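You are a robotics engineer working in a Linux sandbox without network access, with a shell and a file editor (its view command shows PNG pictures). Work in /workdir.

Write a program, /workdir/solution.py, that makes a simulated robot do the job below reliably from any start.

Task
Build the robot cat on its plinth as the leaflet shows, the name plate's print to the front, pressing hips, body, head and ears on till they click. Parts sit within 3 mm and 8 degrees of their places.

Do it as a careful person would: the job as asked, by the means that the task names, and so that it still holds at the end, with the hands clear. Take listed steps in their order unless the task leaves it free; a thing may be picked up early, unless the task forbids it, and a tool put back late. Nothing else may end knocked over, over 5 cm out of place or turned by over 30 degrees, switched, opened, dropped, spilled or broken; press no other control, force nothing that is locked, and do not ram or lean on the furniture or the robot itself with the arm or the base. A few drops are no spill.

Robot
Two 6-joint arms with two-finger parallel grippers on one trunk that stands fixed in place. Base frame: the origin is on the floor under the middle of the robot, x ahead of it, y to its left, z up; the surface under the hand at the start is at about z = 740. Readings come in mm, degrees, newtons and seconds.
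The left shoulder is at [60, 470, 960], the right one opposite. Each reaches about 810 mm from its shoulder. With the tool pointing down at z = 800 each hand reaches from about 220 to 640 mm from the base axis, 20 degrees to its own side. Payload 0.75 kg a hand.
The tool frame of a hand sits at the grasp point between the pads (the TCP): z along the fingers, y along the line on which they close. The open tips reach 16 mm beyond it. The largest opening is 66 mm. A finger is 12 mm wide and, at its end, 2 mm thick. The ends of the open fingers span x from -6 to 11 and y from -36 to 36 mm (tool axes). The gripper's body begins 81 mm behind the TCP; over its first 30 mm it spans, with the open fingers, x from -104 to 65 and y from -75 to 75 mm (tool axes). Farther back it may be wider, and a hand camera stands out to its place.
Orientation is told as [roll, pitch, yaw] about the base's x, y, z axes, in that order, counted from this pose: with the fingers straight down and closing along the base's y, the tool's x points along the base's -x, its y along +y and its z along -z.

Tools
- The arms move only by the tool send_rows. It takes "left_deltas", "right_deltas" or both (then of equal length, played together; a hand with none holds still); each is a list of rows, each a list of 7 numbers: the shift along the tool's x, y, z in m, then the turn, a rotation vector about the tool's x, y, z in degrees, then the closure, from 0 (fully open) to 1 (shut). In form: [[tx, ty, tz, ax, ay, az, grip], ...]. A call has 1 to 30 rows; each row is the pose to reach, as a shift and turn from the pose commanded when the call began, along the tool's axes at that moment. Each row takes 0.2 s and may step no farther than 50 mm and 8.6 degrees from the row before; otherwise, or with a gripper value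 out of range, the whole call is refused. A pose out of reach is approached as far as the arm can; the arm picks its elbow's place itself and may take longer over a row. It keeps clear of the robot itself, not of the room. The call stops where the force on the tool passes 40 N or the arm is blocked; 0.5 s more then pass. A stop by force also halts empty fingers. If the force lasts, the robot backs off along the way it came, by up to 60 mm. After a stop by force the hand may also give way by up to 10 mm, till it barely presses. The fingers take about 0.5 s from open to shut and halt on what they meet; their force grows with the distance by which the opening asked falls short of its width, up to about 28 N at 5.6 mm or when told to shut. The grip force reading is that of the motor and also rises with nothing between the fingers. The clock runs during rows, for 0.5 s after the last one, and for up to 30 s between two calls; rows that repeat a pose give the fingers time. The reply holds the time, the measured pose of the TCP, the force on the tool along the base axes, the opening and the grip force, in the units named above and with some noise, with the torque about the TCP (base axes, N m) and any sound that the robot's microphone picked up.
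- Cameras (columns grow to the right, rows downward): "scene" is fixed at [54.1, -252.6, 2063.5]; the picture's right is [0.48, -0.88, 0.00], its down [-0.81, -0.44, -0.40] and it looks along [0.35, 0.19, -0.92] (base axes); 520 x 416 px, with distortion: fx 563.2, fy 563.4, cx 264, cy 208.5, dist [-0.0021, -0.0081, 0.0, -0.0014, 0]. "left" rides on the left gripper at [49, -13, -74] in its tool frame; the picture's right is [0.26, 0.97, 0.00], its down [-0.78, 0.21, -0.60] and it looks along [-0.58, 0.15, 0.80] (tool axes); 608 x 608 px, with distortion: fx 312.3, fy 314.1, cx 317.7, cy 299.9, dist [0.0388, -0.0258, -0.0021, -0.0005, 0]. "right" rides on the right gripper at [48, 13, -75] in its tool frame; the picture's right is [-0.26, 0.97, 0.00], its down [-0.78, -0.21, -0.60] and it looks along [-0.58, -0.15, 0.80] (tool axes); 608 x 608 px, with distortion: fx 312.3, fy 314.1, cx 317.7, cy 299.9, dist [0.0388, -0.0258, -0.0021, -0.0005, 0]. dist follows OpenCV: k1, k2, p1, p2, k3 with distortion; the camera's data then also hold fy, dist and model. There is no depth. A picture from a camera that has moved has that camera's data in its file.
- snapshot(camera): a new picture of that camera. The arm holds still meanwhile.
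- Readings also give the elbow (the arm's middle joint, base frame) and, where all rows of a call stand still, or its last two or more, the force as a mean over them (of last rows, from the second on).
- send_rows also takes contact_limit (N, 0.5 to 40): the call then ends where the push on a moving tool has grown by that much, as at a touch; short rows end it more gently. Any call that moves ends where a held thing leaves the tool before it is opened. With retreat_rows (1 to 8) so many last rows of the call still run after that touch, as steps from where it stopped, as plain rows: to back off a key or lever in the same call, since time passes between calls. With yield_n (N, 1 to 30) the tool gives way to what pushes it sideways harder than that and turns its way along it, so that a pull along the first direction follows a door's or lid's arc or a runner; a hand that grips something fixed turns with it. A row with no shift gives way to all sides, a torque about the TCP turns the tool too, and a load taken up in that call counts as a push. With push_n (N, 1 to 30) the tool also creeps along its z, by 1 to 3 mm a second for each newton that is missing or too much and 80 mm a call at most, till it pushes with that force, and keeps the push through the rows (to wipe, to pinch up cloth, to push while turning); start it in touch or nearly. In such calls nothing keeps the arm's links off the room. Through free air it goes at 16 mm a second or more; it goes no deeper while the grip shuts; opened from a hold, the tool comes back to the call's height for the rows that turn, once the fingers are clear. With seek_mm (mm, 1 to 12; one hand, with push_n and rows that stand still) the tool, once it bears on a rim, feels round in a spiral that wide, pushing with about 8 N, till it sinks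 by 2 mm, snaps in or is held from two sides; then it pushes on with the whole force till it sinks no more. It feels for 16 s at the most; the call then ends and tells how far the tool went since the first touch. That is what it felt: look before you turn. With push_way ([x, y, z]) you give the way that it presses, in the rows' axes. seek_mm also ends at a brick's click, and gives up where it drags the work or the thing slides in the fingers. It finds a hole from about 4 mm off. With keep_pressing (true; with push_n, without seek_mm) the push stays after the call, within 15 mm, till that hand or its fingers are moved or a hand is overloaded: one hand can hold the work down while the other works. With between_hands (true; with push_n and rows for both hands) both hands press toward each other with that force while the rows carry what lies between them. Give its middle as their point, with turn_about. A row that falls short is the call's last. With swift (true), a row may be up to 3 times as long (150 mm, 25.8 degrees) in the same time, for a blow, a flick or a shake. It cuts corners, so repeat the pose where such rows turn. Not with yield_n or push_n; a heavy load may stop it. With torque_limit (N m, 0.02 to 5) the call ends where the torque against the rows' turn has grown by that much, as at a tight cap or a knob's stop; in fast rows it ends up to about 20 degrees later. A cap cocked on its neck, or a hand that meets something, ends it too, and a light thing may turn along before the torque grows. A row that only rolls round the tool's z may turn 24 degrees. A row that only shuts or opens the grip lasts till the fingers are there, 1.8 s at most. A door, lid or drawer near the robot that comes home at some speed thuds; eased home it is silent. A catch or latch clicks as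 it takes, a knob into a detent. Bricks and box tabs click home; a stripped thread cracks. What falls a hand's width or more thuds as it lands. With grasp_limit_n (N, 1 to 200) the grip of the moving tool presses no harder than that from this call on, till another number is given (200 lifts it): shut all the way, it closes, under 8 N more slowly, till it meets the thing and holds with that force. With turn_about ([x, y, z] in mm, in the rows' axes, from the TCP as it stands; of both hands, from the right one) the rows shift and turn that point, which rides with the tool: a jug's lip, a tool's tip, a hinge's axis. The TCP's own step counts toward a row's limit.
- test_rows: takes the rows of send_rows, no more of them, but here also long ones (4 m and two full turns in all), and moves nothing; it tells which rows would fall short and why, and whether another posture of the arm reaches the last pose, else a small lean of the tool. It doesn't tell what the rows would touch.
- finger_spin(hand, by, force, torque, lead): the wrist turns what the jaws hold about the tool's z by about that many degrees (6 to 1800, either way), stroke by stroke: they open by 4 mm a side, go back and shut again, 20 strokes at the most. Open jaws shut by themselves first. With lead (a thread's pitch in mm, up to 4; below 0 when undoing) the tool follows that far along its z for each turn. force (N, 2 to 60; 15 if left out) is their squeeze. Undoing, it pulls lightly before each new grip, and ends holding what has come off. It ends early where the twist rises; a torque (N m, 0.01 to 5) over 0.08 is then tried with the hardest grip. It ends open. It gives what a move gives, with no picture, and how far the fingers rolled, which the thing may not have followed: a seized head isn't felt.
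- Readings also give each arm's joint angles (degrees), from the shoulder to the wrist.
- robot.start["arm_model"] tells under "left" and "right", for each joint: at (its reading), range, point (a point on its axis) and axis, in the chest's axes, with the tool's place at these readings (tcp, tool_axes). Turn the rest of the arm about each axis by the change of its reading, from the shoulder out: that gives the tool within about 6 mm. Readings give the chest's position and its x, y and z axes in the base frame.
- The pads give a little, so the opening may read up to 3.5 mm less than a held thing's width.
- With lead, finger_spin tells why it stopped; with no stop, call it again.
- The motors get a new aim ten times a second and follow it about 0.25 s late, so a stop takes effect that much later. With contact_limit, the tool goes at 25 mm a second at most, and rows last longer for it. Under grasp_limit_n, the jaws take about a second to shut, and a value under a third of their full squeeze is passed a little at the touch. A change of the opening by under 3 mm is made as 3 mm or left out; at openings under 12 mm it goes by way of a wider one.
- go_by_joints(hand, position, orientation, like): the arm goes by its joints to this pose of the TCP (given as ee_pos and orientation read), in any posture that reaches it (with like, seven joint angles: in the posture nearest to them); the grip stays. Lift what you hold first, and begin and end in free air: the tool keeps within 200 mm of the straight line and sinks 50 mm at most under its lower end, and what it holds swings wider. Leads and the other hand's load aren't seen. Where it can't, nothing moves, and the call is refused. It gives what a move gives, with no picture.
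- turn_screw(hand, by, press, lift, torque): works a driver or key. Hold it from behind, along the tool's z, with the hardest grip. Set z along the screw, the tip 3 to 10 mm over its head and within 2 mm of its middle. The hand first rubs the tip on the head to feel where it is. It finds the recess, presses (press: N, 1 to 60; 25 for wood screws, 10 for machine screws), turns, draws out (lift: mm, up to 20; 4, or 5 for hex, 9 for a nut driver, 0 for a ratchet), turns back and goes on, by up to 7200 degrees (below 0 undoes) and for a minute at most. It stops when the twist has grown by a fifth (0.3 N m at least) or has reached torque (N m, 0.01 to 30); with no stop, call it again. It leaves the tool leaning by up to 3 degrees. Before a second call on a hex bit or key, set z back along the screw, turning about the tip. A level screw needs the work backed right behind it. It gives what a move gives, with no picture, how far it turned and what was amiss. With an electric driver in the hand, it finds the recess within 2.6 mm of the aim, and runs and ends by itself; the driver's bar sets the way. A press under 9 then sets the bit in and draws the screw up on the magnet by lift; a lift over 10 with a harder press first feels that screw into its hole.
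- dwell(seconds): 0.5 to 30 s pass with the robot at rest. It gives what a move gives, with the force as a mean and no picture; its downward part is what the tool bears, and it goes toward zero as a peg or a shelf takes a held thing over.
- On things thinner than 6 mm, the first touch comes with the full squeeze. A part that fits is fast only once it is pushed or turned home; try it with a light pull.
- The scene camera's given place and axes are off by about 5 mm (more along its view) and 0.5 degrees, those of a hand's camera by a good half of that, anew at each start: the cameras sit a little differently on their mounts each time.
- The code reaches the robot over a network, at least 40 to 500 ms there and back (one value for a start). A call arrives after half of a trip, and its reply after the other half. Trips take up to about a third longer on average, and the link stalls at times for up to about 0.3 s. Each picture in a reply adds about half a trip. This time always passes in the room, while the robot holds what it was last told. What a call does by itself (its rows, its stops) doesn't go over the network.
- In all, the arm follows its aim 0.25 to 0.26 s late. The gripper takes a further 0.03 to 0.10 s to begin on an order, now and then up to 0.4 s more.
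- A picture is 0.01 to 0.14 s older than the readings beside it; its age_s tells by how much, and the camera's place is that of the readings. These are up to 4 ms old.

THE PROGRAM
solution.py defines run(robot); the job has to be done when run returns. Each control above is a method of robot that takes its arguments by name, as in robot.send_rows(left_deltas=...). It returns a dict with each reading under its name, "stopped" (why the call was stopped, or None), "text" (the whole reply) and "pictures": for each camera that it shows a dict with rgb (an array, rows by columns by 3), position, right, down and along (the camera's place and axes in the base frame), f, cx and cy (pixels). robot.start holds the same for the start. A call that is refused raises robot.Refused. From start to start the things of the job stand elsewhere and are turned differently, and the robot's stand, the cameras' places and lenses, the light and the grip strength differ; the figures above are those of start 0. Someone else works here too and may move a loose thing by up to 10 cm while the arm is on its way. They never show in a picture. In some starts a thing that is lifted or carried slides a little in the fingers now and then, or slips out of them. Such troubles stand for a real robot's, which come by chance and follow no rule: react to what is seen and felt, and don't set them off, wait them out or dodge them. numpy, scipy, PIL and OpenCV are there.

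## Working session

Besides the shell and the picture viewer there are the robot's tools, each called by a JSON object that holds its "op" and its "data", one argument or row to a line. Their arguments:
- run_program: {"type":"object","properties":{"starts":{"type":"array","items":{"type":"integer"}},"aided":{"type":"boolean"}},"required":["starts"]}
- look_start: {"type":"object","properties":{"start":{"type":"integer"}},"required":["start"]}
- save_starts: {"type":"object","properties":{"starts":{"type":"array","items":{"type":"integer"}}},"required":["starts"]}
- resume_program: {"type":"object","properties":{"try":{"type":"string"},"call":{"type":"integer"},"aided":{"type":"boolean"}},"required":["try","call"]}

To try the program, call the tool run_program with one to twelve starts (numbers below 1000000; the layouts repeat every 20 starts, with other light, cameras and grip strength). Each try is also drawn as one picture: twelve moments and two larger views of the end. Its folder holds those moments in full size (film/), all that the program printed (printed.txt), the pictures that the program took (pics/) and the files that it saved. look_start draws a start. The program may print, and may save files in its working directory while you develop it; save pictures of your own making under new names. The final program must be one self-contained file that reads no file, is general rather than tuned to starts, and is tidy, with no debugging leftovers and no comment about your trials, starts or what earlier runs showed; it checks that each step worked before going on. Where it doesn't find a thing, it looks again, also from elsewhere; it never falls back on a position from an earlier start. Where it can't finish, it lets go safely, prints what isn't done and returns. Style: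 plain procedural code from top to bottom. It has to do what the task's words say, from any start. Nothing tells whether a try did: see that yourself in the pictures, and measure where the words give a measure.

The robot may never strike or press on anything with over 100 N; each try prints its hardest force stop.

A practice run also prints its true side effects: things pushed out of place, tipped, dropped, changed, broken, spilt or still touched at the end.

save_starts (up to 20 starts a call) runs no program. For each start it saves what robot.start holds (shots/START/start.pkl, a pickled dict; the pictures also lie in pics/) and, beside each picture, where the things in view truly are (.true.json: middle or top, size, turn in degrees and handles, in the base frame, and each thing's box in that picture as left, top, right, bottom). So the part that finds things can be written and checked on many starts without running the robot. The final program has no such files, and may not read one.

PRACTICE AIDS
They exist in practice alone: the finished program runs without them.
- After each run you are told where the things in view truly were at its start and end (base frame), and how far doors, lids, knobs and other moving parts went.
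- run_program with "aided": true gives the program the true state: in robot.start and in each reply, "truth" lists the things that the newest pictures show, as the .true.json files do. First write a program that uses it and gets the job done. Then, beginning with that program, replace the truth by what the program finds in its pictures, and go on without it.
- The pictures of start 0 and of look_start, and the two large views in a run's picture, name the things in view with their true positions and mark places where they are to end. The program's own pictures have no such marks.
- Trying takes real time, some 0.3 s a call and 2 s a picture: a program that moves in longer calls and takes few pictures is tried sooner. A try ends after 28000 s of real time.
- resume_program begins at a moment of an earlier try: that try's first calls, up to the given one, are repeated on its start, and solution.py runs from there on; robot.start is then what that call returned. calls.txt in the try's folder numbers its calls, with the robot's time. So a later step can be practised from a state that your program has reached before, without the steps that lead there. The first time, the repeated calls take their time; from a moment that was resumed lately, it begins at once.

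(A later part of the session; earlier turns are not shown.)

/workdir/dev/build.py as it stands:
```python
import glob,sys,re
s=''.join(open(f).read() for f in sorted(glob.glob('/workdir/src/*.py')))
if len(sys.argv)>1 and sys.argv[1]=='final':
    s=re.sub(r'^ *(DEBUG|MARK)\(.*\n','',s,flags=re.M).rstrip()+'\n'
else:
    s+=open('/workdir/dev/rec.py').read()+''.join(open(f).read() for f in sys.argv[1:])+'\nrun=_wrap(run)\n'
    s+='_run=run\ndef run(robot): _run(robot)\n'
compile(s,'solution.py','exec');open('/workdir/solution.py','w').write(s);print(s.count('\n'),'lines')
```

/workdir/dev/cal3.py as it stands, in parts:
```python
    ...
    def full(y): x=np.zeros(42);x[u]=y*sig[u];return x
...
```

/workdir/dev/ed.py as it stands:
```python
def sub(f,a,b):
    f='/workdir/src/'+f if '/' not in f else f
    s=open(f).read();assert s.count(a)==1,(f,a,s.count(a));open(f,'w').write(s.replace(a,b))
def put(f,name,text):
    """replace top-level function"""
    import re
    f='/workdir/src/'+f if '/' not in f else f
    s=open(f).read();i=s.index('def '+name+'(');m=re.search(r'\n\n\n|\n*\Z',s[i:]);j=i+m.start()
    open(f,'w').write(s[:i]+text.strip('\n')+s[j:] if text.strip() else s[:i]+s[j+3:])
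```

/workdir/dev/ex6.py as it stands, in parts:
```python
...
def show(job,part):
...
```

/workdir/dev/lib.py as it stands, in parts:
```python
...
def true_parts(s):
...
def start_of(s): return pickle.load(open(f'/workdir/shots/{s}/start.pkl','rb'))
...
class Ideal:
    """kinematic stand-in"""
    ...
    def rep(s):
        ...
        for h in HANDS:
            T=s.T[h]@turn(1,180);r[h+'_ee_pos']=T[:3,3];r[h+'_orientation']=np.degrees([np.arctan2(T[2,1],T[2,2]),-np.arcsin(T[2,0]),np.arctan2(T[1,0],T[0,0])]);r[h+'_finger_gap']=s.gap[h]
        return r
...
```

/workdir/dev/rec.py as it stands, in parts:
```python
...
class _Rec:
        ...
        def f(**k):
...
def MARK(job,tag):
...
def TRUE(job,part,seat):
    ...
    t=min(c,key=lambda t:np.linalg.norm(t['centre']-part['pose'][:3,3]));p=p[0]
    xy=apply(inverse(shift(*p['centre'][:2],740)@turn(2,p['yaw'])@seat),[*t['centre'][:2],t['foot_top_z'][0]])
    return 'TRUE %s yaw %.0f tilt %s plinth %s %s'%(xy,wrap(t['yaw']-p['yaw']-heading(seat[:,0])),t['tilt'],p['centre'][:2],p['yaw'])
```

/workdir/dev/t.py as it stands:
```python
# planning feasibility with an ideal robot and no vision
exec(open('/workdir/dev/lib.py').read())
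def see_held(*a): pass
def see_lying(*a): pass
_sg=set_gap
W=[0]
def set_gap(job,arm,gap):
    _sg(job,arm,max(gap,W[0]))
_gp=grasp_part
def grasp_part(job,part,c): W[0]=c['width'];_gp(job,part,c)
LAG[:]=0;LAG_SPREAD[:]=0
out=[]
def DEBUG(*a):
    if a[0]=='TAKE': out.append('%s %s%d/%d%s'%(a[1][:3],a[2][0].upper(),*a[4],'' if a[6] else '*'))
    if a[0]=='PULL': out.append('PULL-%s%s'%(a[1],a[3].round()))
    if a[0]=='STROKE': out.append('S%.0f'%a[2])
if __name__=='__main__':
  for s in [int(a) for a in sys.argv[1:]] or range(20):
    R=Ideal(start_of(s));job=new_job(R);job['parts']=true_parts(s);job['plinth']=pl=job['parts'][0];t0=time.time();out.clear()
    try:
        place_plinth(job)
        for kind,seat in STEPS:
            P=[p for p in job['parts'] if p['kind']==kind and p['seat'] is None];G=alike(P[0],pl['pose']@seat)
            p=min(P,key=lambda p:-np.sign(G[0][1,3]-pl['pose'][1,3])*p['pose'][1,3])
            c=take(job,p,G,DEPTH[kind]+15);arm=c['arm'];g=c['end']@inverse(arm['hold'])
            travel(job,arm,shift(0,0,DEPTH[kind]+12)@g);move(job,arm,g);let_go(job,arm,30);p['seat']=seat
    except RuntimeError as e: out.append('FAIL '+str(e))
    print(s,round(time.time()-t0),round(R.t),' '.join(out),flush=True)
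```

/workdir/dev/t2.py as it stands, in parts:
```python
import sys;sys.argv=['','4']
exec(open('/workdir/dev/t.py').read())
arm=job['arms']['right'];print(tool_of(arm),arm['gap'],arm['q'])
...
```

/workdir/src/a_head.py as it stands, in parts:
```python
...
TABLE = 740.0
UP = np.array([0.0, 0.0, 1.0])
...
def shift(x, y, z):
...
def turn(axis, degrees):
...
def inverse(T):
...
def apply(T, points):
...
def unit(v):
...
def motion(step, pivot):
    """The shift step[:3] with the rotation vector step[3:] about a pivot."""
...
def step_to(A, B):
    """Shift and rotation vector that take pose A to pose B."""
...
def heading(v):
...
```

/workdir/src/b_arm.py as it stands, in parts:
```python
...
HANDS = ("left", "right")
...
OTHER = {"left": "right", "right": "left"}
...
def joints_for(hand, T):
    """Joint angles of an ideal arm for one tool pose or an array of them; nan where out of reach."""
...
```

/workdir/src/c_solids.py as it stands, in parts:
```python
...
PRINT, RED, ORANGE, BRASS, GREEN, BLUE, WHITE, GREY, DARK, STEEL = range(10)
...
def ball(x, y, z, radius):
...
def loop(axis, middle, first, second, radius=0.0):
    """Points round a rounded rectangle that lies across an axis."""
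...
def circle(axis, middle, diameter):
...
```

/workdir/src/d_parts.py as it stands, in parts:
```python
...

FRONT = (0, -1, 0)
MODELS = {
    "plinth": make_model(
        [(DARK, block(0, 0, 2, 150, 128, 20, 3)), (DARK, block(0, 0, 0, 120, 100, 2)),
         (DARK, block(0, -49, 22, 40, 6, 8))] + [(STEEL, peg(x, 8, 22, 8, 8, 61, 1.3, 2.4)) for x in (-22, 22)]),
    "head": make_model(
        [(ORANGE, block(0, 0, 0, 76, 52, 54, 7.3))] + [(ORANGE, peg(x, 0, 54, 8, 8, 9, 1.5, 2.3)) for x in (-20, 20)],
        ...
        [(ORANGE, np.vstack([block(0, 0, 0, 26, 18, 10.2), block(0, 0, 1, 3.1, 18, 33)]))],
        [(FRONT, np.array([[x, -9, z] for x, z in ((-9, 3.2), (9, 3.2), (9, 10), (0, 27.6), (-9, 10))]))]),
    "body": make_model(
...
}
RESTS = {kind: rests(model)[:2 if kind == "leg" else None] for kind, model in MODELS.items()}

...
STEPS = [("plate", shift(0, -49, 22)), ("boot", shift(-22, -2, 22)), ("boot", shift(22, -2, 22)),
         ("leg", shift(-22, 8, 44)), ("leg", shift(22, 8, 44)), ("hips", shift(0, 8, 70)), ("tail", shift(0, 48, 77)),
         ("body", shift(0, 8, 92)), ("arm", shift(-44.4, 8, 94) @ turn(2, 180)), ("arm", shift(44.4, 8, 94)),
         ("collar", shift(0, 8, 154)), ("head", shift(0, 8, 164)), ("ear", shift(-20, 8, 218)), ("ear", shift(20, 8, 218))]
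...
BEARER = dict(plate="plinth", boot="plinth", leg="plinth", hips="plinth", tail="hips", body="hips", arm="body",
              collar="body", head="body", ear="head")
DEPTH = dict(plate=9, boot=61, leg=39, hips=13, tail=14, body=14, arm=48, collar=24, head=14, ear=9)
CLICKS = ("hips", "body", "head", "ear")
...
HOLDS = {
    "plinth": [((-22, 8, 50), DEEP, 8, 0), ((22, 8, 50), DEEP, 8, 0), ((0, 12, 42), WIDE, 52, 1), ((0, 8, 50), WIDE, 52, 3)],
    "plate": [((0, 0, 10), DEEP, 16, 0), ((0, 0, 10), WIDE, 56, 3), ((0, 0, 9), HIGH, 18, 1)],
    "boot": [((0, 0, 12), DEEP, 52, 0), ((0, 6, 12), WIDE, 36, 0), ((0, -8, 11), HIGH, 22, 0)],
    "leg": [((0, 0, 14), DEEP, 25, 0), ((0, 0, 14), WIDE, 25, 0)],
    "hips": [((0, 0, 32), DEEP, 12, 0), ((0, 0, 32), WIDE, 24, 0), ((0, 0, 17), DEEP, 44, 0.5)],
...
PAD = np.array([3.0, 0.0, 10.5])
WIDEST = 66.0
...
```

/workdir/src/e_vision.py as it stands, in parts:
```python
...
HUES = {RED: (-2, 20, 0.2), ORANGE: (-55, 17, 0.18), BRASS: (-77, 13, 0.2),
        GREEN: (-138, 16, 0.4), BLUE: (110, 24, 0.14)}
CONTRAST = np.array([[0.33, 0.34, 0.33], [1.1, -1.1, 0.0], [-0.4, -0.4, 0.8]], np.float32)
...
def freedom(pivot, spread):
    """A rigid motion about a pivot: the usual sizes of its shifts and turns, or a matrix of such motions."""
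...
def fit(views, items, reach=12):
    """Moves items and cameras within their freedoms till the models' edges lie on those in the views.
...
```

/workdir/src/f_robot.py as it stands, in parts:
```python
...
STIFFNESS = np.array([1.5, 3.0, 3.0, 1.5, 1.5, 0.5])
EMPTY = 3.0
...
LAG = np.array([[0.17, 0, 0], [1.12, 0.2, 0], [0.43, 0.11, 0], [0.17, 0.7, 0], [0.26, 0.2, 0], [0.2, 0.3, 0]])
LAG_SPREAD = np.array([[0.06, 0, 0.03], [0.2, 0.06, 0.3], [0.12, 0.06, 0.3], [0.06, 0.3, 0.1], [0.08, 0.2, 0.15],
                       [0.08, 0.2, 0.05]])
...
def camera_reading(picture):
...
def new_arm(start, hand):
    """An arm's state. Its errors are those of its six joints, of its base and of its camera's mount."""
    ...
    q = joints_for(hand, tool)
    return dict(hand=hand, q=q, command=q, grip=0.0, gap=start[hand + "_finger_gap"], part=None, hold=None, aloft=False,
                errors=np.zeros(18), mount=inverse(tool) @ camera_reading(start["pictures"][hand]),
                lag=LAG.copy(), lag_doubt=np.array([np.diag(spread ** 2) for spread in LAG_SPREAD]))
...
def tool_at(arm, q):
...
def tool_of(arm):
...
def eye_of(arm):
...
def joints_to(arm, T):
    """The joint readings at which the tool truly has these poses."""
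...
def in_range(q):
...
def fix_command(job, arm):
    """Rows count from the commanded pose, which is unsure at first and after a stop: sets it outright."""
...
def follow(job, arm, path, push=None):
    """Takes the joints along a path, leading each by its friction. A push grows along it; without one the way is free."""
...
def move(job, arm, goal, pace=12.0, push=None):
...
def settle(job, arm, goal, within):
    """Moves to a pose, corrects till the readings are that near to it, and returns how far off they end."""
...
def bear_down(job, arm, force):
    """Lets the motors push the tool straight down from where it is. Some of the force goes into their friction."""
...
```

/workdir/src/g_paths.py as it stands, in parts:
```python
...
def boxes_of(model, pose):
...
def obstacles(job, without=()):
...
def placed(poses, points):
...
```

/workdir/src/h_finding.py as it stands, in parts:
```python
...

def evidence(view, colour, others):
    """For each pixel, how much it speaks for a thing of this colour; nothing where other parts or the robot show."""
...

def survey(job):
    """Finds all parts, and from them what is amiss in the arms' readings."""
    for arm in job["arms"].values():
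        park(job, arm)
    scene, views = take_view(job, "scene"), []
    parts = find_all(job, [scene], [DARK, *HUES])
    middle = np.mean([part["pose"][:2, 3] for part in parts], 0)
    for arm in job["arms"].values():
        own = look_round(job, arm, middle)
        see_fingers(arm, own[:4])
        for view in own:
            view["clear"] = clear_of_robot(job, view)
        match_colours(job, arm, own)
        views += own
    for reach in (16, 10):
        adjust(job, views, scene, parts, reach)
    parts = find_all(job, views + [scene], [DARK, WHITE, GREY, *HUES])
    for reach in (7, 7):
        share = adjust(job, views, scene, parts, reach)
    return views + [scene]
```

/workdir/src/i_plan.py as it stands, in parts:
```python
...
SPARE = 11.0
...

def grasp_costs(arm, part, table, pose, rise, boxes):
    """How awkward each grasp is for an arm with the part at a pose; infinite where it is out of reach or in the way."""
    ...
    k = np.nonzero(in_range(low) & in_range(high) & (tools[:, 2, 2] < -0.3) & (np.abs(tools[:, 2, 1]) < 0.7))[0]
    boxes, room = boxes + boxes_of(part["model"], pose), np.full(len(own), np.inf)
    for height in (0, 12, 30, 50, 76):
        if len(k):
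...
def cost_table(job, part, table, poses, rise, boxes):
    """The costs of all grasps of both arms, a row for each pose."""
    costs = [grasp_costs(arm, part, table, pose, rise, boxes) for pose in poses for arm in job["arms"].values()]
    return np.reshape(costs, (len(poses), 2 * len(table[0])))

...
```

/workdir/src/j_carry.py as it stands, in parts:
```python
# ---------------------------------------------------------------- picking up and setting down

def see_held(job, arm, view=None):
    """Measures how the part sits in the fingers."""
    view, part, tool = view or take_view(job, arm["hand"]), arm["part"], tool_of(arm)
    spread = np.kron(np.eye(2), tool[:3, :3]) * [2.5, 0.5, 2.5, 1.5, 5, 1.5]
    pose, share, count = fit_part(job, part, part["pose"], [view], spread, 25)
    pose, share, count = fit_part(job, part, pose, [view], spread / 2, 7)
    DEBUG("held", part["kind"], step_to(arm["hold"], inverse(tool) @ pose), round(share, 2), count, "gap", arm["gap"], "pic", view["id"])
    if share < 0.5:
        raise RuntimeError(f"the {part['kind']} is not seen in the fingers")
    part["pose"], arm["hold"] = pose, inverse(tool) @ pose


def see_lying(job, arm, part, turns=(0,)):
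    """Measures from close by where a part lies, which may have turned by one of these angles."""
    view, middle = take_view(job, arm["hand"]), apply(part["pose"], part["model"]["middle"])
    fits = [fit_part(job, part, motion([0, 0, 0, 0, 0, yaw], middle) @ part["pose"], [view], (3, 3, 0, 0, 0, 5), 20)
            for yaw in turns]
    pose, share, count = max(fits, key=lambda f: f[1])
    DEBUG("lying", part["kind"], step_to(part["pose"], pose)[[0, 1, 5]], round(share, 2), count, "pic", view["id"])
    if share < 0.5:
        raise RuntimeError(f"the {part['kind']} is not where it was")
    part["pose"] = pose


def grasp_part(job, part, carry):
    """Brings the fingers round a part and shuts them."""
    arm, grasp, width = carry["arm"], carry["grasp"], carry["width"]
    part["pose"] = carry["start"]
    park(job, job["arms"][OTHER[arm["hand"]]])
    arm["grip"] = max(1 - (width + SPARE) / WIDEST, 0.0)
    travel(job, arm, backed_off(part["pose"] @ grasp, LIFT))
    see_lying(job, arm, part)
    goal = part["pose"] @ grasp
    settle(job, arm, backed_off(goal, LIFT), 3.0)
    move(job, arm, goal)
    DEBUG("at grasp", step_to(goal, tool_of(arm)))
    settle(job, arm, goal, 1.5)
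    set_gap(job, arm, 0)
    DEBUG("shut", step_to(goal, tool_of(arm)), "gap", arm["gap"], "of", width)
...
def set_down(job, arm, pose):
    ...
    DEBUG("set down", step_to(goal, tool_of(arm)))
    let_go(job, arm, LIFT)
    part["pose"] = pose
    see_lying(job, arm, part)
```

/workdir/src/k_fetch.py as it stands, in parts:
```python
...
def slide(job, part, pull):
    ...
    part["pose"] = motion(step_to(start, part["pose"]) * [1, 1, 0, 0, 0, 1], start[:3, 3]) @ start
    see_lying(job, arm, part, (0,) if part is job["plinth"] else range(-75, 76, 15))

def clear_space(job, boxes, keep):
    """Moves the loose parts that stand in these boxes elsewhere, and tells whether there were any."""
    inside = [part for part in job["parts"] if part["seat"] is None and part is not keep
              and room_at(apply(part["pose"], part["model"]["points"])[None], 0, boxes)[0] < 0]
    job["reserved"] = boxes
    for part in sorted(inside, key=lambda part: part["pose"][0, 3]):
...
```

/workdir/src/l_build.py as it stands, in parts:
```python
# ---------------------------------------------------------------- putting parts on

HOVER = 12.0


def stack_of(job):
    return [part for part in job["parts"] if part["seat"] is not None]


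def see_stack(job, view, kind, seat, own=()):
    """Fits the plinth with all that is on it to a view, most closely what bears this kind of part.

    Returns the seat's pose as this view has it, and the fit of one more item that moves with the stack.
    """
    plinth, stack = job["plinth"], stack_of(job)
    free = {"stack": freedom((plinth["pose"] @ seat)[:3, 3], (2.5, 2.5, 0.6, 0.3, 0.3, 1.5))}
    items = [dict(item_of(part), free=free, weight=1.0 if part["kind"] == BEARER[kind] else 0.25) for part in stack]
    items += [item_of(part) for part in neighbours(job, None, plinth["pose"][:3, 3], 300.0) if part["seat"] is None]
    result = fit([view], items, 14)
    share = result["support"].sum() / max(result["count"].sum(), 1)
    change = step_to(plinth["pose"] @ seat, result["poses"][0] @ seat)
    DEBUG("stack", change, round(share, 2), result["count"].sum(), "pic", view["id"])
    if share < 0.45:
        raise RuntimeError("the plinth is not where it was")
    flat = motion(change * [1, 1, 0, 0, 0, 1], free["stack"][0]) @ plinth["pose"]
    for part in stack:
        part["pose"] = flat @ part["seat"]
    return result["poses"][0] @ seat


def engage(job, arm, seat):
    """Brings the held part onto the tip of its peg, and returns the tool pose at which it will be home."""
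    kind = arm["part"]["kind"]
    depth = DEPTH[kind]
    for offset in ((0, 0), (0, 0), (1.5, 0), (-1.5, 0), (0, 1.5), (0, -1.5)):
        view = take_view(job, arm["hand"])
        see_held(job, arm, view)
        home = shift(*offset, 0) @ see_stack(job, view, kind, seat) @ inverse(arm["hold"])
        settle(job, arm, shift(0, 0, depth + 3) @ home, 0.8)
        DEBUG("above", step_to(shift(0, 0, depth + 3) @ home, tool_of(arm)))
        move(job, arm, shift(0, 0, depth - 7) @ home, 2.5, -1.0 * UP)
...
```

```bash
cd /workdir && cat > /tmp/e2.py <<'EOF'
exec(open('/workdir/dev/ed.py').read())
sub('d_parts.py','''RESTS = {kind''','''# Prints, holes and trimmings that tell which way round a part lies: the way each faces, and its outline.
TRIMS = {
    "head": [(FRONT, loop(1, [0, -26, 25.7], 60.2, 38.2, 11.4))],
    "boot": [(UP, loop(2, [0, 10, 22], 8.6, 8.6)), (FRONT, loop(1, [0, -26.5, 10], 25, 7))],
    "collar": [(unit(FRONT + UP), ball(0, -24, 5, 4.2))],
    "plate": [(FRONT, loop(1, [0, -8, 8.4], 29, 9.5))],
    "arm": [((1, 0, 0), circle(0, [11.9, 0, 43.7], 16)), ((-1, 0, 0), loop(0, [-11, 0, 23.9], 5.6, 47.8))],
    "ear": [(FRONT, INNER_EAR)],
    "body": [(FRONT, loop(1, [0, -24, 29.7], 46, 40, 5))],
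}
RESTS = {kind''')
sub('d_parts.py','''        [(FRONT, np.array([[x, -9, z] for x, z in ((-9, 3.2), (9, 3.2), (9, 10), (0, 27.6), (-9, 10))]))]),''','''        [(FRONT, INNER_EAR)]),''')
sub('d_parts.py','''FRONT = (0, -1, 0)
''','''FRONT = (0, -1, 0)
INNER_EAR = np.array([[x, -9, z] for x, z in ((-9, 3.2), (9, 3.2), (9, 10), (0, 27.6), (-9, 10))])
''')
put('h_finding.py','evidence','''
def unhidden(view, others, by_plinth=False):
    """The pixels of a view in which neither the robot nor these parts show."""
    clear = view["clear"].copy()
    for part in others:
        for solid in part["model"]["solids"]:
            if by_plinth or solid["colour"] != DARK:
                cover(clear, view, view["pose"], apply(part["pose"], solid["points"]), 1)
    return clear


def evidence(job, part, views):
    """For each pixel of each view, how much it speaks for a thing of this part's colour."""
    colour, others = part["model"]["paint"], neighbours(job, part, np.zeros(3), np.inf)
    return [(colour_map(view, colour) - 0.4) * unhidden(view, others, colour not in HUES) for view in views]
''')
put('h_finding.py','find','''
def worth_of(fitted):
    return (fitted[1] - 0.45) * fitted[2]


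def merit_of(part, fitted, views, maps):
    """How well both the edges and the colour of a fitted part agree with the views, from 0 to 1."""
    pose, share, count = fitted
    score, seen = colour_score(part["model"], pose[None], views, maps)
    return share * count / (count + 5) * max(score[0], 0) / (seen[0] + 1)


def trim_score(part, pose, views, clears):
    """How plainly the part's prints and trimmings stand out from their surroundings where this pose has them."""
    total = 0.0
    for (view, clear), (normal, outline) in itertools.product(zip(views, clears), TRIMS.get(part["kind"], ())):
        points = apply(pose, outline)
        if unit(view["pose"][:3, 3] - points.mean(0)) @ pose[:3, :3] @ normal > 0.3:
            zones = np.ones((3, *clear.shape), bool)
            for zone, grow in zip(zones, (0, 1, 3)):
                cover(zone, view, view["pose"], points, grow)
            inner, ring = (np.log(view["image"][zone] + 12.0) @ CONTRAST.T for zone in (clear & ~zones[0], zones[1] & ~zones[2]))
            if len(inner) and len(ring):
                odd = np.linalg.norm(inner[::1 + len(inner) // 200, None] - ring, axis=2).min(1)
                total += np.sqrt(len(inner)) * np.clip((np.quantile(odd, 0.8) - 0.13) / 0.08, -1, 1)
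    return total


def alike(part, pose):
    """The poses in which a part is just the same as in this one."""
    if part["kind"] != "leg":
        return [pose]
    return [pose @ flip @ turn(2, yaw) for flip in (np.eye(4), shift(0, 0, 26) @ turn(0, 180)) for yaw in range(0, 360, 15)]


def angle_between(part, A, B):
    return min(np.linalg.norm(step_to(T, B)[3:]) for T in alike(part, A))


def best_twin(job, part, pose, views, lies):
    """Among the poses in which a part's main block lies square to this one, the best fit and its lead over the rest."""
    placing = pose @ inverse(max(lies, key=lambda lie: lie[2, :3] @ pose[2, :3]))
    middle = part["model"]["solids"][0]["middle"]
    twins = [placing @ turn(2, yaw) @ lie for lie in lies for yaw in (0, 90, 180, 270)]
    fits = [fit_part(job, part, shift(*(apply(pose, middle) - apply(T, middle))[:2], 0) @ T, views, (2, 2, 0, 0, 0, 4), 7)
            for T in twins]
    clears = [unhidden(view, neighbours(job, part, pose[:3, 3])) for view in views]
    scores = [worth_of(f) + trim_score(part, f[0], views, clears) for f in fits]
    best = fits[np.argmax(scores)]
    rivals = [score for score, f in zip(scores, fits) if angle_between(part, best[0], f[0]) > 45]
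    return best, max(scores) - max(rivals, default=-np.inf)


def find(job, part, views, lies):
    """Searches the views for a part, wherever it is on the table, and tells whether it was found."""
    model, maps, found = part["model"], evidence(job, part, views), []
    height = np.mean([apply(lie, model["middle"])[2] for lie in lies])
    for seed in seeds(model, views, maps, height)[:8]:
        chosen = views_of(views, np.r_[seed, height], 5)
        near, shows = [views[k] for k in chosen], [maps[k] for k in chosen]
        poses, scores = guesses(model, lies, seed, near, shows)
        whole = len(near) * np.abs(model["facing"]).sum() / 4
        found.append((scores[0] / (colour_score(model, poses[:1], near, shows)[1][0] + 0.1 * whole + 1), poses, near, shows))
    best = (0.3, None)
    for _, poses, near, shows in sorted(found, key=lambda entry: -entry[0])[:3]:
        pose = max((fit_part(job, part, pose, near, (3, 3, 0, 0, 0, 10)) for pose in poses[:4]), key=worth_of)[0]
        fitted = best_twin(job, part, pose, near, lies)[0]
        merit = merit_of(part, fitted, near, shows)
        DEBUG("  cand", part["kind"], fitted[0][:3, 3], round(heading(fitted[0][:, 0])), np.array([_, *fitted[1:], merit]))
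        if merit > best[0]:
            best = merit, fitted[0]
    part.update(pose=best[1], plain=False)
    return part["pose"] is not None
''')
put('i_plan.py','alike','')
put('h_finding.py','survey','''
def survey(job):
    """Finds the parts, and from them what is amiss in the arms' readings. Returns the views."""
    scene, views = take_view(job, "scene"), []
    parts = find_all(job, [scene], [DARK, *HUES])
    if len(parts) < 4:
        raise RuntimeError("the kit is not seen on the table")
    middle = np.mean([part["pose"][:2, 3] for part in parts], 0)
    for arm in job["arms"].values():
        arm["errors"][:] = 0
        own = look_round(job, arm, middle + 15 * job["setbacks"] * (-1) ** job["setbacks"])
        see_fingers(arm, own[:4])
        for view in own:
            view["clear"] = clear_of_robot(job, view)
        match_colours(job, arm, own)
        views += own
    for reach in (16, 10):
        adjust(job, views, scene, parts, reach)
    parts = find_all(job, views + [scene], [DARK, WHITE, GREY, *HUES])
    if len(parts) < 8 or min(adjust(job, views, scene, parts, 7) for _ in range(2)) < 0.7:
        raise RuntimeError("the hands' pictures do not agree with each other")
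    job["surveyed"] = True
    return views + [scene]
''')
open('/workdir/src/h_looking.py','w').write('''# ---------------------------------------------------------------- looking again

SIGHTS = np.array([pointing((0, 0, 0), azimuth, tilt, roll) for azimuth in range(0, 360, 20)
                   for tilt in (5, 20, 35, 50, 65, 80) for roll in range(0, 360, 20)])
SWEEP = [(330, 330), (600, 300), (610, 90), (350, 130), (350, -130), (610, -110), (660, -300), (600, -480), (370, -400)]
PLAIN = 25.0


def look_at(job, point, way, distance):
    """A picture of a point, from as near to a direction as either hand's camera gets; in a list, empty where none does."""
    boxes, costs, tools = obstacles(job), [], []
    lines = placed(shift(*point) @ SIGHTS, np.outer(np.arange(60, distance, 15), -UP))
    astray = np.degrees(np.arccos(np.clip(-SIGHTS[:, :3, 2] @ unit(way), -1, 1))) + 90 * (room_at(lines, 0, boxes) < 8)
    for arm in job["arms"].values():
        tools.append(shift(*point) @ SIGHTS @ shift(0, 0, -distance) @ turn(0, -12) @ inverse(eye_of(arm)))
        q = joints_to(arm, tools[-1])
        free = in_range(q) & (q[:, 2] > 38) & (q[:, 4] > 20) & (tools[-1][:, 2, 2] < -0.3)
        free[free] = room_of(arm, tools[-1][free], WIDEST, boxes) > 28
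        costs.append(np.where(free, astray + np.abs(q - arm["q"]).sum(1) / 20, np.inf))
    hand, k = divmod(np.argmin(costs), len(SIGHTS))
    if np.isinf(costs[hand][k]):
        return []
    arm = job["arms"][HANDS[hand]]
    park(job, job["arms"][OTHER[arm["hand"]]])
    if arm["grip"]:
        set_gap(job, arm, WIDEST)
    travel(job, arm, tools[hand][k])
    return [take_view(job, arm["hand"])]


def middle_of(part):
    return apply(part["pose"], part["model"]["middle"])


def inspect(job, part, views, lies):
    """Looks at a part from more and more sides till it is plain which way round it lies."""
    near = [views[k] for k in views_of(views, middle_of(part), 5)]
    sides = [side for side in np.vstack([-part["pose"][:3, :3].T, part["pose"][:3, :3].T])[[1, 4, 0, 3, 2, 5]] if side[2] > -0.8]
    for side in [None] + sides:
        near += [] if side is None else look_at(job, middle_of(part), side + 0.8 * UP, 160)
        fitted, lead = best_twin(job, part, part["pose"], near, lies)
        part["pose"] = fitted[0]
        DEBUG("inspect", part["kind"], len(near), np.array([*fitted[1:], lead]))
        if lead > PLAIN:
            break
    part["plain"] = True


def stack_of(job):
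    return [part for part in job["parts"] if part["seat"] is not None]


def move_stack(job, pose):
    for part in stack_of(job):
        part["pose"] = pose @ part["seat"]


def confirm(job, part, pose, views, spread):
    """Whether the views show a part at about this pose, which it then takes on."""
    near = [views[k] for k in views_of(views, apply(pose, part["model"]["middle"]), 5)]
    fitted = fit_part(job, part, pose, near, spread)
    merit = merit_of(part, fitted, near, evidence(job, part, near))
    DEBUG("  confirm", part["kind"], step_to(pose, fitted[0]), np.array([*fitted[1:], merit]))
    if fitted[1] < 0.6 or merit < 0.3 and fitted[1] < 0.8:
        return False
    part["pose"] = fitted[0]
    return True


def look_again(job):
    """Looks over the whole table, and searches for the parts that are not where they were. Returns the views."""
    views, plinth = [take_view(job, "scene")], job["plinth"]
    way = UP + 0.3 * turn(2, 120 * job["setbacks"] + 60)[:3, 0]
    for spot in SWEEP:
        views += look_at(job, np.r_[spot, TABLE], way, 290)
    if confirm(job, plinth, plinth["pose"], views, (3, 3, 0, 0, 0, 3)):
        move_stack(job, plinth["pose"])
    else:
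        twin = dict(plinth)
        if not find(dict(job, parts=[part for part in job["parts"] if part["seat"] is None]), twin, views, RESTS["plinth"][:1]):
            raise RuntimeError("the plinth is not found")
        move_stack(job, twin["pose"])
    for part in job["parts"]:
        if part["seat"] is None and part["pose"] is not None and not confirm(job, part, part["pose"], views, (3, 3, 0, 0, 0, 5)):
            part["pose"] = None
    for part in job["parts"]:
        if part["pose"] is None and find(job, part, views, RESTS[part["kind"]]):
            inspect(job, part, views, RESTS[part["kind"]])


def take_stock(job):
    """Finds out where everything is."""
    for arm in job["arms"].values():
        fix_command(job, arm)
        park(job, arm)
    if not job["surveyed"]:
        views = survey(job)
        for part in job["parts"]:
            if part["pose"] is not None:
                inspect(job, part, views, RESTS[part["kind"]][:1])
        if all(part["pose"] is not None for part in job["parts"]):
            return
    look_again(job)


def watch(job, views):
    """Raises where the views plainly show that a loose part is gone from its place."""
    for part in neighbours(job, None, np.zeros(3), np.inf):
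        near = [views[k] for k in views_of(views, middle_of(part), 2)]
        if part["seat"] is None and part["alarms"] < 2:
            score, seen = colour_score(part["model"], part["pose"][None], near, evidence(job, part, near))
            if seen[0] > np.abs(part["model"]["facing"]).sum() / 10 and score[0] < -0.35 * seen[0]:
                DEBUG("watch", part["kind"], score / seen, fit_part(job, part, part["pose"], near, (2, 2, 0, 0, 0, 3), 7)[1:])
                if fit_part(job, part, part["pose"], near, (2, 2, 0, 0, 0, 3), 7)[1] < 0.5:
                    part["alarms"] += 1
                    raise RuntimeError(f"the {part['kind']} has been moved")


''')
open('/workdir/src/j_carry.py','w').write('''# ---------------------------------------------------------------- picking up and setting down

def see_held(job, arm, view, doubt):
    """Measures how the part sits in the fingers, where it may have slid, and tells whether it is seen there."""
    part, tool = arm["part"], tool_of(arm)
    spread = np.kron(np.eye(2), tool[:3, :3]) * [2.5, 0.5, 2.5, 1.5, 5, 1.5]
    kept = fit_part(job, part, part["pose"], [view], spread * doubt, 7 + int(18 * doubt))
    down = backed_off(tool, -1.0)[:3, 3] - tool[:3, 3]
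    slides = [(0, 0), (4, 0)] if kept[1] > 0.85 else itertools.product((0, 4, 9, 15), (0, -10, 10, -25, 25))
    starts = [motion(np.r_[down * far, tool[:3, 1] * angle], apply(tool, PAD)) @ part["pose"] for far, angle in slides]
    rough = [fit_part(job, part, start, [view], spread, 25)[0] for start in starts]
    slid = max((fit_part(job, part, pose, [view], spread / 2, 7) for pose in rough), key=worth_of)
    pose, share, count = slid if slid[1] > kept[1] + 0.08 and worth_of(slid) > worth_of(kept) + 5 else kept
    DEBUG("held", part["kind"], step_to(arm["hold"], inverse(tool) @ pose), np.array([kept[1], slid[1], count, arm["gap"]]), "SLID" * (pose is slid[0]), "pic", view["id"])
    if share < 0.5 or count < 15:
        return False
    part["pose"], arm["hold"] = pose, inverse(tool) @ pose
    return True


def check_hold(job, carry, view, doubt):
    arm = carry["arm"]
    if not see_held(job, arm, view, doubt):
        raise RuntimeError(f"the {arm['part']['kind']} is not seen in the fingers")
    slid = step_to(carry["grasp"] @ shift(*PAD), inverse(arm["hold"]) @ shift(*PAD))
    if np.linalg.norm(slid[:3]) > 8 or np.linalg.norm(slid[3:]) > 10:
        raise RuntimeError(f"the {arm['part']['kind']} has slid in the fingers")


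def see_lying(job, part, view, turns=(0,)):
    """Measures from close by where a part lies, which may have turned by one of these angles."""
    fits = [fit_part(job, part, motion([0, 0, 0, 0, 0, yaw], middle_of(part)) @ part["pose"], [view], (3, 3, 0, 0, 0, 5), 20)
            for yaw in turns]
    pose, share, count = max(fits, key=worth_of)
    DEBUG("lying", part["kind"], step_to(part["pose"], pose)[[0, 1, 5]], round(share, 2), count, "pic", view["id"])
    if share < 0.55 or count < 15:
        raise RuntimeError(f"the {part['kind']} is not where it was")
    part["pose"] = pose


def grasp_part(job, part, carry):
    """Brings the fingers round a part and shuts them."""
    arm, grasp = carry["arm"], carry["grasp"]
    part["pose"] = carry["start"]
    park(job, job["arms"][OTHER[arm["hand"]]])
    set_gap(job, arm, carry["width"] + SPARE)
    above = way_out(arm, part["pose"] @ grasp, boxes_of(part["model"], part["pose"]), LIFT - 2)[-1]
    travel(job, arm, tool_at(arm, above))
    views = [take_view(job, "scene"), take_view(job, arm["hand"])]
    see_lying(job, part, views[1])
    watch(job, views)
    goal = part["pose"] @ grasp
    settle(job, arm, backed_off(goal, LIFT - 2), 3.0)
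    miss = settle(job, arm, goal, 1.5)
    DEBUG("at grasp", step_to(goal, tool_of(arm)))
    if miss > 4:
        raise RuntimeError(f"the fingers do not get round the {part['kind']}")
    set_gap(job, arm, 0)
    DEBUG("shut", step_to(goal, tool_of(arm)), "gap", arm["gap"], "of", carry["width"])
    off = step_to(np.eye(4), inverse(tool_of(arm)) @ goal) * [1, 0, 1, 0, 1, 0]
    arm.update(part=part, hold=motion(off, np.zeros(3)) @ inverse(grasp), origin=part["pose"])
    if arm["gap"] < EMPTY:
        raise RuntimeError(f"the fingers missed the {part['kind']}")


def pick_up(job, part, carry):
    arm = carry["arm"]
    grasp_part(job, part, carry)
    if not -5 < arm["gap"] - carry["width"] < 2.5:
        raise RuntimeError(f"the {part['kind']} sits askew in the fingers")
    arm["aloft"] = True
    move(job, arm, backed_off(tool_of(arm), LIFT - 2))
    check_hold(job, carry, take_view(job, arm["hand"]), 1.0)


def let_go(job, arm):
    """Opens the fingers and draws them back into free air."""
    if arm["part"]:
        bear_down(job, arm, 1.0)
        arm.update(part=None, aloft=False)
        set_gap(job, arm, arm["gap"] + SPARE + 1)
    follow(job, arm, way_out(arm, tool_of(arm), obstacles(job), 36))


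def set_down(job, arm, pose):
    part = arm["part"]
    travel(job, arm, shift(0, 0, LIFT - 15) @ pose @ inverse(arm["hold"]))
    see_held(job, arm, take_view(job, arm["hand"]), 0.3)
    goal = pose @ inverse(arm["hold"])
    move(job, arm, shift(0, 0, 6) @ goal)
    move(job, arm, goal, 3.0, -2.0 * UP)
    DEBUG("set down", step_to(goal, tool_of(arm)))
    let_go(job, arm)
    part["pose"] = pose
    see_lying(job, part, take_view(job, arm["hand"]))


def put_back(job, arm):
    """Sets the carried part down at a clear place, in whichever way suits how it sits in the fingers."""
    part = arm["part"]
    follow(job, arm, way_out(arm, tool_of(arm), obstacles(job, [part]), 0))
    poses = spare_poses(job, part, RESTS[part["kind"]]) + [arm["origin"]]
    table = [inverse(arm["hold"])[None], np.array([arm["gap"] + 1]), np.zeros(1)]
    costs = [grasp_costs(arm, table, pose, LIFT, obstacles(job, [part]))[0] + 10 * (pose[2, 2] < 0.95) for pose in poses]
    set_down(job, arm, poses[np.argmin(costs)] if np.isfinite(min(costs)) else arm["origin"])


def free_hands(job):
    """Leaves both hands empty and in free air."""
    for arm in job["arms"].values():
        if arm["aloft"]:
            put_back(job, arm)
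        elif arm["part"] or room_along(arm, [arm["q"]], obstacles(job))[0] < 30:
            let_go(job, arm)


''')
sub('f_robot.py','''hold=None, aloft=False,
                errors''','''hold=None, aloft=False,
                origin=None, errors''')
sub('i_plan.py','def grasp_costs(arm, part, table, pose, rise, boxes):','def grasp_costs(arm, table, pose, rise, boxes):')
sub('i_plan.py','''    boxes, room = boxes + boxes_of(part["model"], pose), np.full(len(own), np.inf)
''','''    room = np.full(len(own), np.inf)
''')
sub('i_plan.py','''    costs = [grasp_costs(arm, part, table, pose, rise, boxes) for pose in poses for arm in job["arms"].values()]
''','''    costs = [grasp_costs(arm, table, pose, rise, boxes + boxes_of(part["model"], pose))
             for pose in poses for arm in job["arms"].values()]
''')
sub('k_fetch.py','''    let_go(job, arm, LIFT)
''','''    let_go(job, arm)
''')
sub('k_fetch.py','see_lying(job, arm, part, (0,)','see_lying(job, part, take_view(job, arm["hand"]), (0,)')
sub('k_fetch.py','''    inside = [part for part in job["parts"] if part["seat"] is None and part is not keep
              and room_at(apply(part["pose"], part["model"]["points"])[None], 0, boxes)[0] < 0]
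''','''    inside = [part for part in neighbours(job, keep, np.zeros(3), np.inf) if part["seat"] is None
              and room_at(apply(part["pose"], part["model"]["points"])[None], 0, boxes)[0] < 0]
''')
open('/workdir/src/l_build.py','w').write('''# ---------------------------------------------------------------- putting parts on

HOVER = 12.0


def see_stack(job, view, kind, seat):
    """Fits the plinth with all that is on it to a view, most closely what bears this kind of part.

    Returns the seat's pose as this view has it.
    """
    plinth = job["plinth"]
    expected = plinth["pose"] @ seat
    free = {"stack": freedom(expected[:3, 3], (1.8, 1.8, 0.5, 0.2, 0.2, 1.0))}
    items = [dict(item_of(part), free=free, weight=1.0 if part["kind"] == BEARER[kind] else 0.25) for part in stack_of(job)]
    items += [item_of(part) for part in neighbours(job, None, plinth["pose"][:3, 3], 300.0) if part["seat"] is None]
    result = fit([view], items, 14)
    support, count = result["support"].sum(), result["count"].sum()
    change = step_to(expected, result["poses"][0] @ seat)
    DEBUG("stack", change, round(support / max(count, 1), 2), count, "pic", view["id"])
    if support < 0.45 * count:
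        if count > 60:
            raise RuntimeError("the plinth is not where it was")
        return expected
    move_stack(job, motion(change * [1, 1, 0, 0, 0, 1], expected[:3, 3]) @ plinth["pose"])
    return result["poses"][0] @ seat


def engage(job, carry, seat):
    """Brings the held part onto the tip of its peg, and returns the tool pose at which it will be home."""
    arm = carry["arm"]
    kind = arm["part"]["kind"]
    depth = DEPTH[kind]
    for offset in ((0, 0), (0, 0), (1.5, 0), (-1.5, 0), (0, 1.5), (0, -1.5)):
        view = take_view(job, arm["hand"])
        check_hold(job, carry, view, 0.2)
        home = shift(*offset, 0) @ see_stack(job, view, kind, seat) @ inverse(arm["hold"])
        settle(job, arm, shift(0, 0, depth + 3) @ home, 0.8)
        DEBUG("above", step_to(shift(0, 0, depth + 3) @ home, tool_of(arm)))
        for force in (1.0, 3.0):
            move(job, arm, shift(0, 0, depth - 7) @ home, 2.5, -force * UP)
            DEBUG("tried", step_to(shift(0, 0, depth) @ home, tool_of(arm)))
            if tool_of(arm)[2, 3] < home[2, 3] + depth - 4.5:
                return home
        move(job, arm, shift(0, 0, depth + HOVER) @ home)
    raise RuntimeError(f"the {kind} does not find its peg")


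def lower(job, arm, home):
    """Slides the engaged part down its peg, as far as a light push takes it."""
    left = 6.5 if arm["part"]["kind"] in CLICKS else 1.5
    for force in (1, 5, 10):
        x, y, z = step_to(home, tool_of(arm))[:3]
        if force > 1 and z < left:
            break
        move(job, arm, shift(x, y, min(z - 2, 0)) @ home, np.clip(z / 5, 0.8, 5), -force * UP)
        DEBUG("pushed", force, step_to(home, tool_of(arm)), job["clicked"])


def press(job, arm, home):
    """Presses the part down harder and harder till it clicks, or the fingers slide on it."""
    for force in (12, 17, 22, 26, 30, 34, 37):
        if job["clicked"] or tool_of(arm)[2, 3] < home[2, 3] - 5:
            break
        bear_down(job, arm, force)
        DEBUG("pressed", force, step_to(home, tool_of(arm)), job["clicked"], _LOG[-2][2][arm["hand"] + "_contact_force"])


def sits(job, part, at, views):
    """Whether the views show a part at its seat."""
    pose, share, count = fit_part(job, part, at, views, (0.6, 0.6, 3, 1, 1, 2), 16)
    off = step_to(at, pose)
    DEBUG("SITS", part["kind"], off, round(share, 2), count, "pic", views[0]["id"], TRUE(job, part, inverse(job["plinth"]["pose"]) @ at))
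    return (share > 0.5 and count > 10 and np.hypot(*off[:2]) < 2.5 and abs(off[2]) < 2.2
            and np.linalg.norm(off[3:5 if part["kind"] == "leg" else 6]) < 5)


def put_on(job, part, seat):
    """Takes a part to its seat, presses it home and checks it."""
    kind, plinth = part["kind"], job["plinth"]
    carry = take(job, part, alike(part, plinth["pose"] @ seat), DEPTH[kind] + HOVER + 5)
    arm, seat = carry["arm"], inverse(plinth["pose"]) @ carry["end"]
    travel(job, arm, shift(0, 0, DEPTH[kind] + HOVER) @ carry["end"] @ inverse(arm["hold"]))
    MARK(job, "hover " + kind)
    job["clicked"] = False
    home = engage(job, carry, seat)
    arm["aloft"] = False
    try:
        lower(job, arm, home)
        if kind in CLICKS:
            press(job, arm, home)
    except RuntimeError as trouble:
        print(trouble)
    let_go(job, arm)
    part["pose"] = plinth["pose"] @ seat
    if kind in CLICKS and not job["clicked"]:
        raise RuntimeError(f"the {kind} has not clicked")
    view = take_view(job, arm["hand"])
    if not sits(job, part, see_stack(job, view, kind, seat), [view]) and kind not in CLICKS:
        views = [view for side in (-1, 1) for view in look_at(job, middle_of(part), plinth["pose"][:3, :3] @ [side, -1, 1], 170)]
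        if not sits(job, part, plinth["pose"] @ seat, views):
            raise RuntimeError(f"the {kind} does not sit in its place")
    part.update(seat=seat, pose=plinth["pose"] @ seat)


def add_part(job, kind, seat):
    """Puts on the loose part of a kind that lies most to the seat's side, unless one is on the plinth already."""
    loose = [part for part in job["parts"] if part["kind"] == kind and part["seat"] is None and part["pose"] is not None]
    if not loose:
        raise RuntimeError(f"the {kind} is not found")
    places = np.array([apply(inverse(job["plinth"]["pose"]), middle_of(part)) for part in loose])
    on_plinth = (np.abs(places[:, :2]) < 75).all(1)
    put_on(job, loose[np.argmax(np.sign(seat[0, 3]) * places[:, 0] + 1000 * on_plinth)], seat)


''')
open('/workdir/src/z_run.py','w').write('''# ---------------------------------------------------------------- the job

MOST_SETBACKS = 7


def new_job(robot):
    kinds = ["plinth"] + [kind for kind, _ in STEPS]
    parts = [dict(kind=kind, model=model, pose=None, seat=np.eye(4) if kind == "plinth" else None, alarms=0,
                  tries=np.zeros(2 * len(HOLDS[kind]))) for kind, model in MODELS.items() for _ in range(kinds.count(kind))]
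    return dict(robot=robot, arms={hand: new_arm(robot.start, hand) for hand in HANDS}, parts=parts, plinth=parts[0],
                scene=camera_reading(robot.start["pictures"]["scene"]), reserved=[], clicked=False, surveyed=False,
                setbacks=0, steps=list(STEPS))


def build(job):
    """Does the leaflet's steps that are left."""
    if len(job["steps"]) == len(STEPS):
        place_plinth(job)
    while job["steps"]:
        MARK(job, "next " + job["steps"][0][0])
        add_part(job, *job["steps"][0])
        job.update(steps=job["steps"][1:], setbacks=0)


def check_cat(job):
    """Looks the finished cat over from three sides, and returns the parts that are not seen in their places."""
    pose = job["plinth"]["pose"]
    views = [view for side in ([-1, 0.3, 0.6], [0, -1, 0.5], [1, 0.3, 0.6])
             for view in look_at(job, apply(pose, 125 * UP), pose[:3, :3] @ side, 260)]
    return [part["kind"] for part in stack_of(job) if not sits(job, part, part["pose"], views)]


def run(robot):
    job, doubtful = new_job(robot), []
    while job["setbacks"] < MOST_SETBACKS:
        try:
            free_hands(job)
            take_stock(job)
            MARK(job, "stock")
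            build(job)
            doubtful = check_cat(job)
            break
        except (RuntimeError, robot.Refused) as trouble:
            print("Setback:", trouble)
            MARK(job, "SETBACK " + str(trouble))
            job.update(setbacks=job["setbacks"] + 1, reserved=[])
    try:
        free_hands(job)
        for arm in job["arms"].values():
            park(job, arm)
    except (RuntimeError, robot.Refused) as trouble:
        print("The hands are not clear:", trouble)
    if job["steps"]:
        print("Not put on:", ", ".join(kind for kind, _ in job["steps"]))
    elif doubtful:
        print("Put on, but not seen in place at the end:", ", ".join(doubtful))
    else:
        print("The cat is built.")
''')
sub('/workdir/dev/rec.py',"t['foot_top_z'][0]])","t['foot_top_z'][0]])-[0,dict(hips=15,tail=3.5,collar=-4).get(part['kind'],0),0]")
open('/workdir/dev/t.py','w').write('''# planning feasibility with an ideal robot and no vision
exec(open('/workdir/dev/lib.py').read())
def see_held(*a): return True
def see_lying(*a): pass
def watch(*a): pass
def take_view(job,n): return dict(name=n,tool=tool_of(job['arms'][n]) if n!='scene' else None)
def sits(*a): return True
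def see_stack(job,v,k,seat): return job['plinth']['pose']@seat
def press(job,*a): job['clicked']=True
STIFFNESS*=1000
_sg=set_gap
W=[0]
def set_gap(job,arm,gap):
    _sg(job,arm,gap or W[0])
_gp=grasp_part
def grasp_part(job,part,c): W[0]=c['width'];_gp(job,part,c)
LAG[:]=0;LAG_SPREAD[:]=0
out=[]
def DEBUG(*a):
    if a[0]=='TAKE': out.append('%s %s%d/%d%s'%(a[1][:3],a[2][0].upper(),*a[4],'' if a[6] else '*'))
    if a[0]=='PULL': out.append('PULL-%s'%(a[1]))
    if a[0]=='STROKE': out.append('S')
def setup(s):
    R=Ideal(start_of(s));job=new_job(R)
    for p,t in zip(job['parts'],true_parts(s)): p['pose']=t['pose']
    return R,job
if __name__=='__main__':
  for s in [int(a) for a in sys.argv[1:]] or range(20):
    R,job=setup(s);t0=time.time();out.clear()
    try:
        out.append(''.join(v['name'][0] for spot in SWEEP for v in look_at(job,np.r_[spot,TABLE],UP,290)))
        build(job);check_cat(job)
        out.append(''.join(v['name'][0] for spot in SWEEP for v in look_at(job,np.r_[spot,TABLE],UP,290)))
        for arm in job['arms'].values(): park(job,arm)
    except RuntimeError as e: out.append('FAIL '+str(e))
    print(s,round(time.time()-t0),round(R.t),' '.join(o for o in out if len(sys.argv)>1 or '/' not in o or '*' in o),flush=True)
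''')
EOF
python /tmp/e2.py && python dev/t.py
```

```text
Traceback (most recent call last):
  File "/workdir/dev/t.py", line 31, in <module>
    out.append(''.join(v['name'][0] for spot in SWEEP for v in look_at(job,np.r_[spot,TABLE],UP,290)))
               ~~~~~~~^^^^^^^^^^^^^^^^^^^^^^^^^^^^^^^^^^^^^^^^^^^^^^^^^^^^^^^^^^^^^^^^^^^^^^^^^^^^^^^
  File "/workdir/dev/t.py", line 31, in <genexpr>
    out.append(''.join(v['name'][0] for spot in SWEEP for v in look_at(job,np.r_[spot,TABLE],UP,290)))
                                                               ~~~~~~~^^^^^^^^^^^^^^^^^^^^^^^^^^^^^^
  File "/workdir/src/h_looking.py", line 24, in look_at
    park(job, job["arms"][OTHER[arm["hand"]]])
    ~~~~^^^^^^^^^^^^^^^^^^^^^^^^^^^^^^^^^^^^^^
  File "/workdir/src/g_paths.py", line 128, in park
    travel(job, arm, goal)
    ~~~~~~^^^^^^^^^^^^^^^^
  File "/workdir/src/g_paths.py", line 114, in travel
    return follow(job, arm, path[:-1] + [0.3 * before + 0.7 * end, end])
  File "/workdir/src/f_robot.py", line 157, in follow
    send(job, arm, commands)
    ~~~~^^^^^^^^^^^^^^^^^^^^
  File "/workdir/src/f_robot.py", line 134, in send
    take_reply(job, reply)
    ~~~~~~~~~~^^^^^^^^^^^^
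  File "/workdir/src/f_robot.py", line 105, in take_reply
    arm.update(q=np.delete(reply[hand + "_joint angles"], 2), gap=reply[hand + "_finger_gap"])
                           ~~~~~^^^^^^^^^^^^^^^^^^^^^^^^
KeyError: 'left_joint angles'
```

```bash
cd /workdir && python - <<'EOF'
exec(open('/workdir/dev/ed.py').read())
sub('/workdir/dev/lib.py',"r[h+'_finger_gap']=s.gap[h]","r[h+'_finger_gap']=s.gap[h];r[h+'_joint angles']=np.insert(joints_for(h,s.T[h]),2,0)")
EOF
python dev/t.py
```

```text
0 14 604 llllrrrrr S S S llllrrrrr
1 16 683 llllrrrrr S S S S PULL-hips PULL-hips llllrrrrr
2 17 627 lllllrrrr S S S llllrrrrr
3 17 624 llllrrrrr S S S PULL-hips llllrrrrr
4 14 567 llllrrrrr S S S llllrrrrr
5 16 611 llllrrrrr S S S PULL-hips llllrrrrr
6 16 619 llllrrrrr S S S PULL-hips llllrrrrr
7 18 633 llllrrrrr S S S PULL-hips llllrrrrr
8 18 622 llllrrrrr S S S llllrrrrr
9 15 565 llllrrrrr S S S llllrrrrr
10 15 623 llllrrrrr S S S PULL-hips llllrrrrr
11 15 607 llllrrrrr S S S PULL-hips llllrrrrr
12 18 645 llllrrrrr S S S S llllrrrrr
13 17 627 llllrrrrr S S ear L0/0* llllrrrrr
14 18 664 llllrrrrr PULL-hips PULL-hips S S S llllrrrrr
15 15 615 llllrrrrr S S S PULL-hips llllrrrrr
16 13 609 llllrrrrr S S S PULL-hips hea R40/40* llllrrrrr
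17 13 586 llllrrrrr S S S llllrrrrr
18 14 599 llllrrrrr S S S llllrrrrr
19 13 602 llllrrrrr S S S hea R40/40* llllrrrrr
```

```bash
cd /workdir && python dev/build.py
```

```text
1872 lines
```

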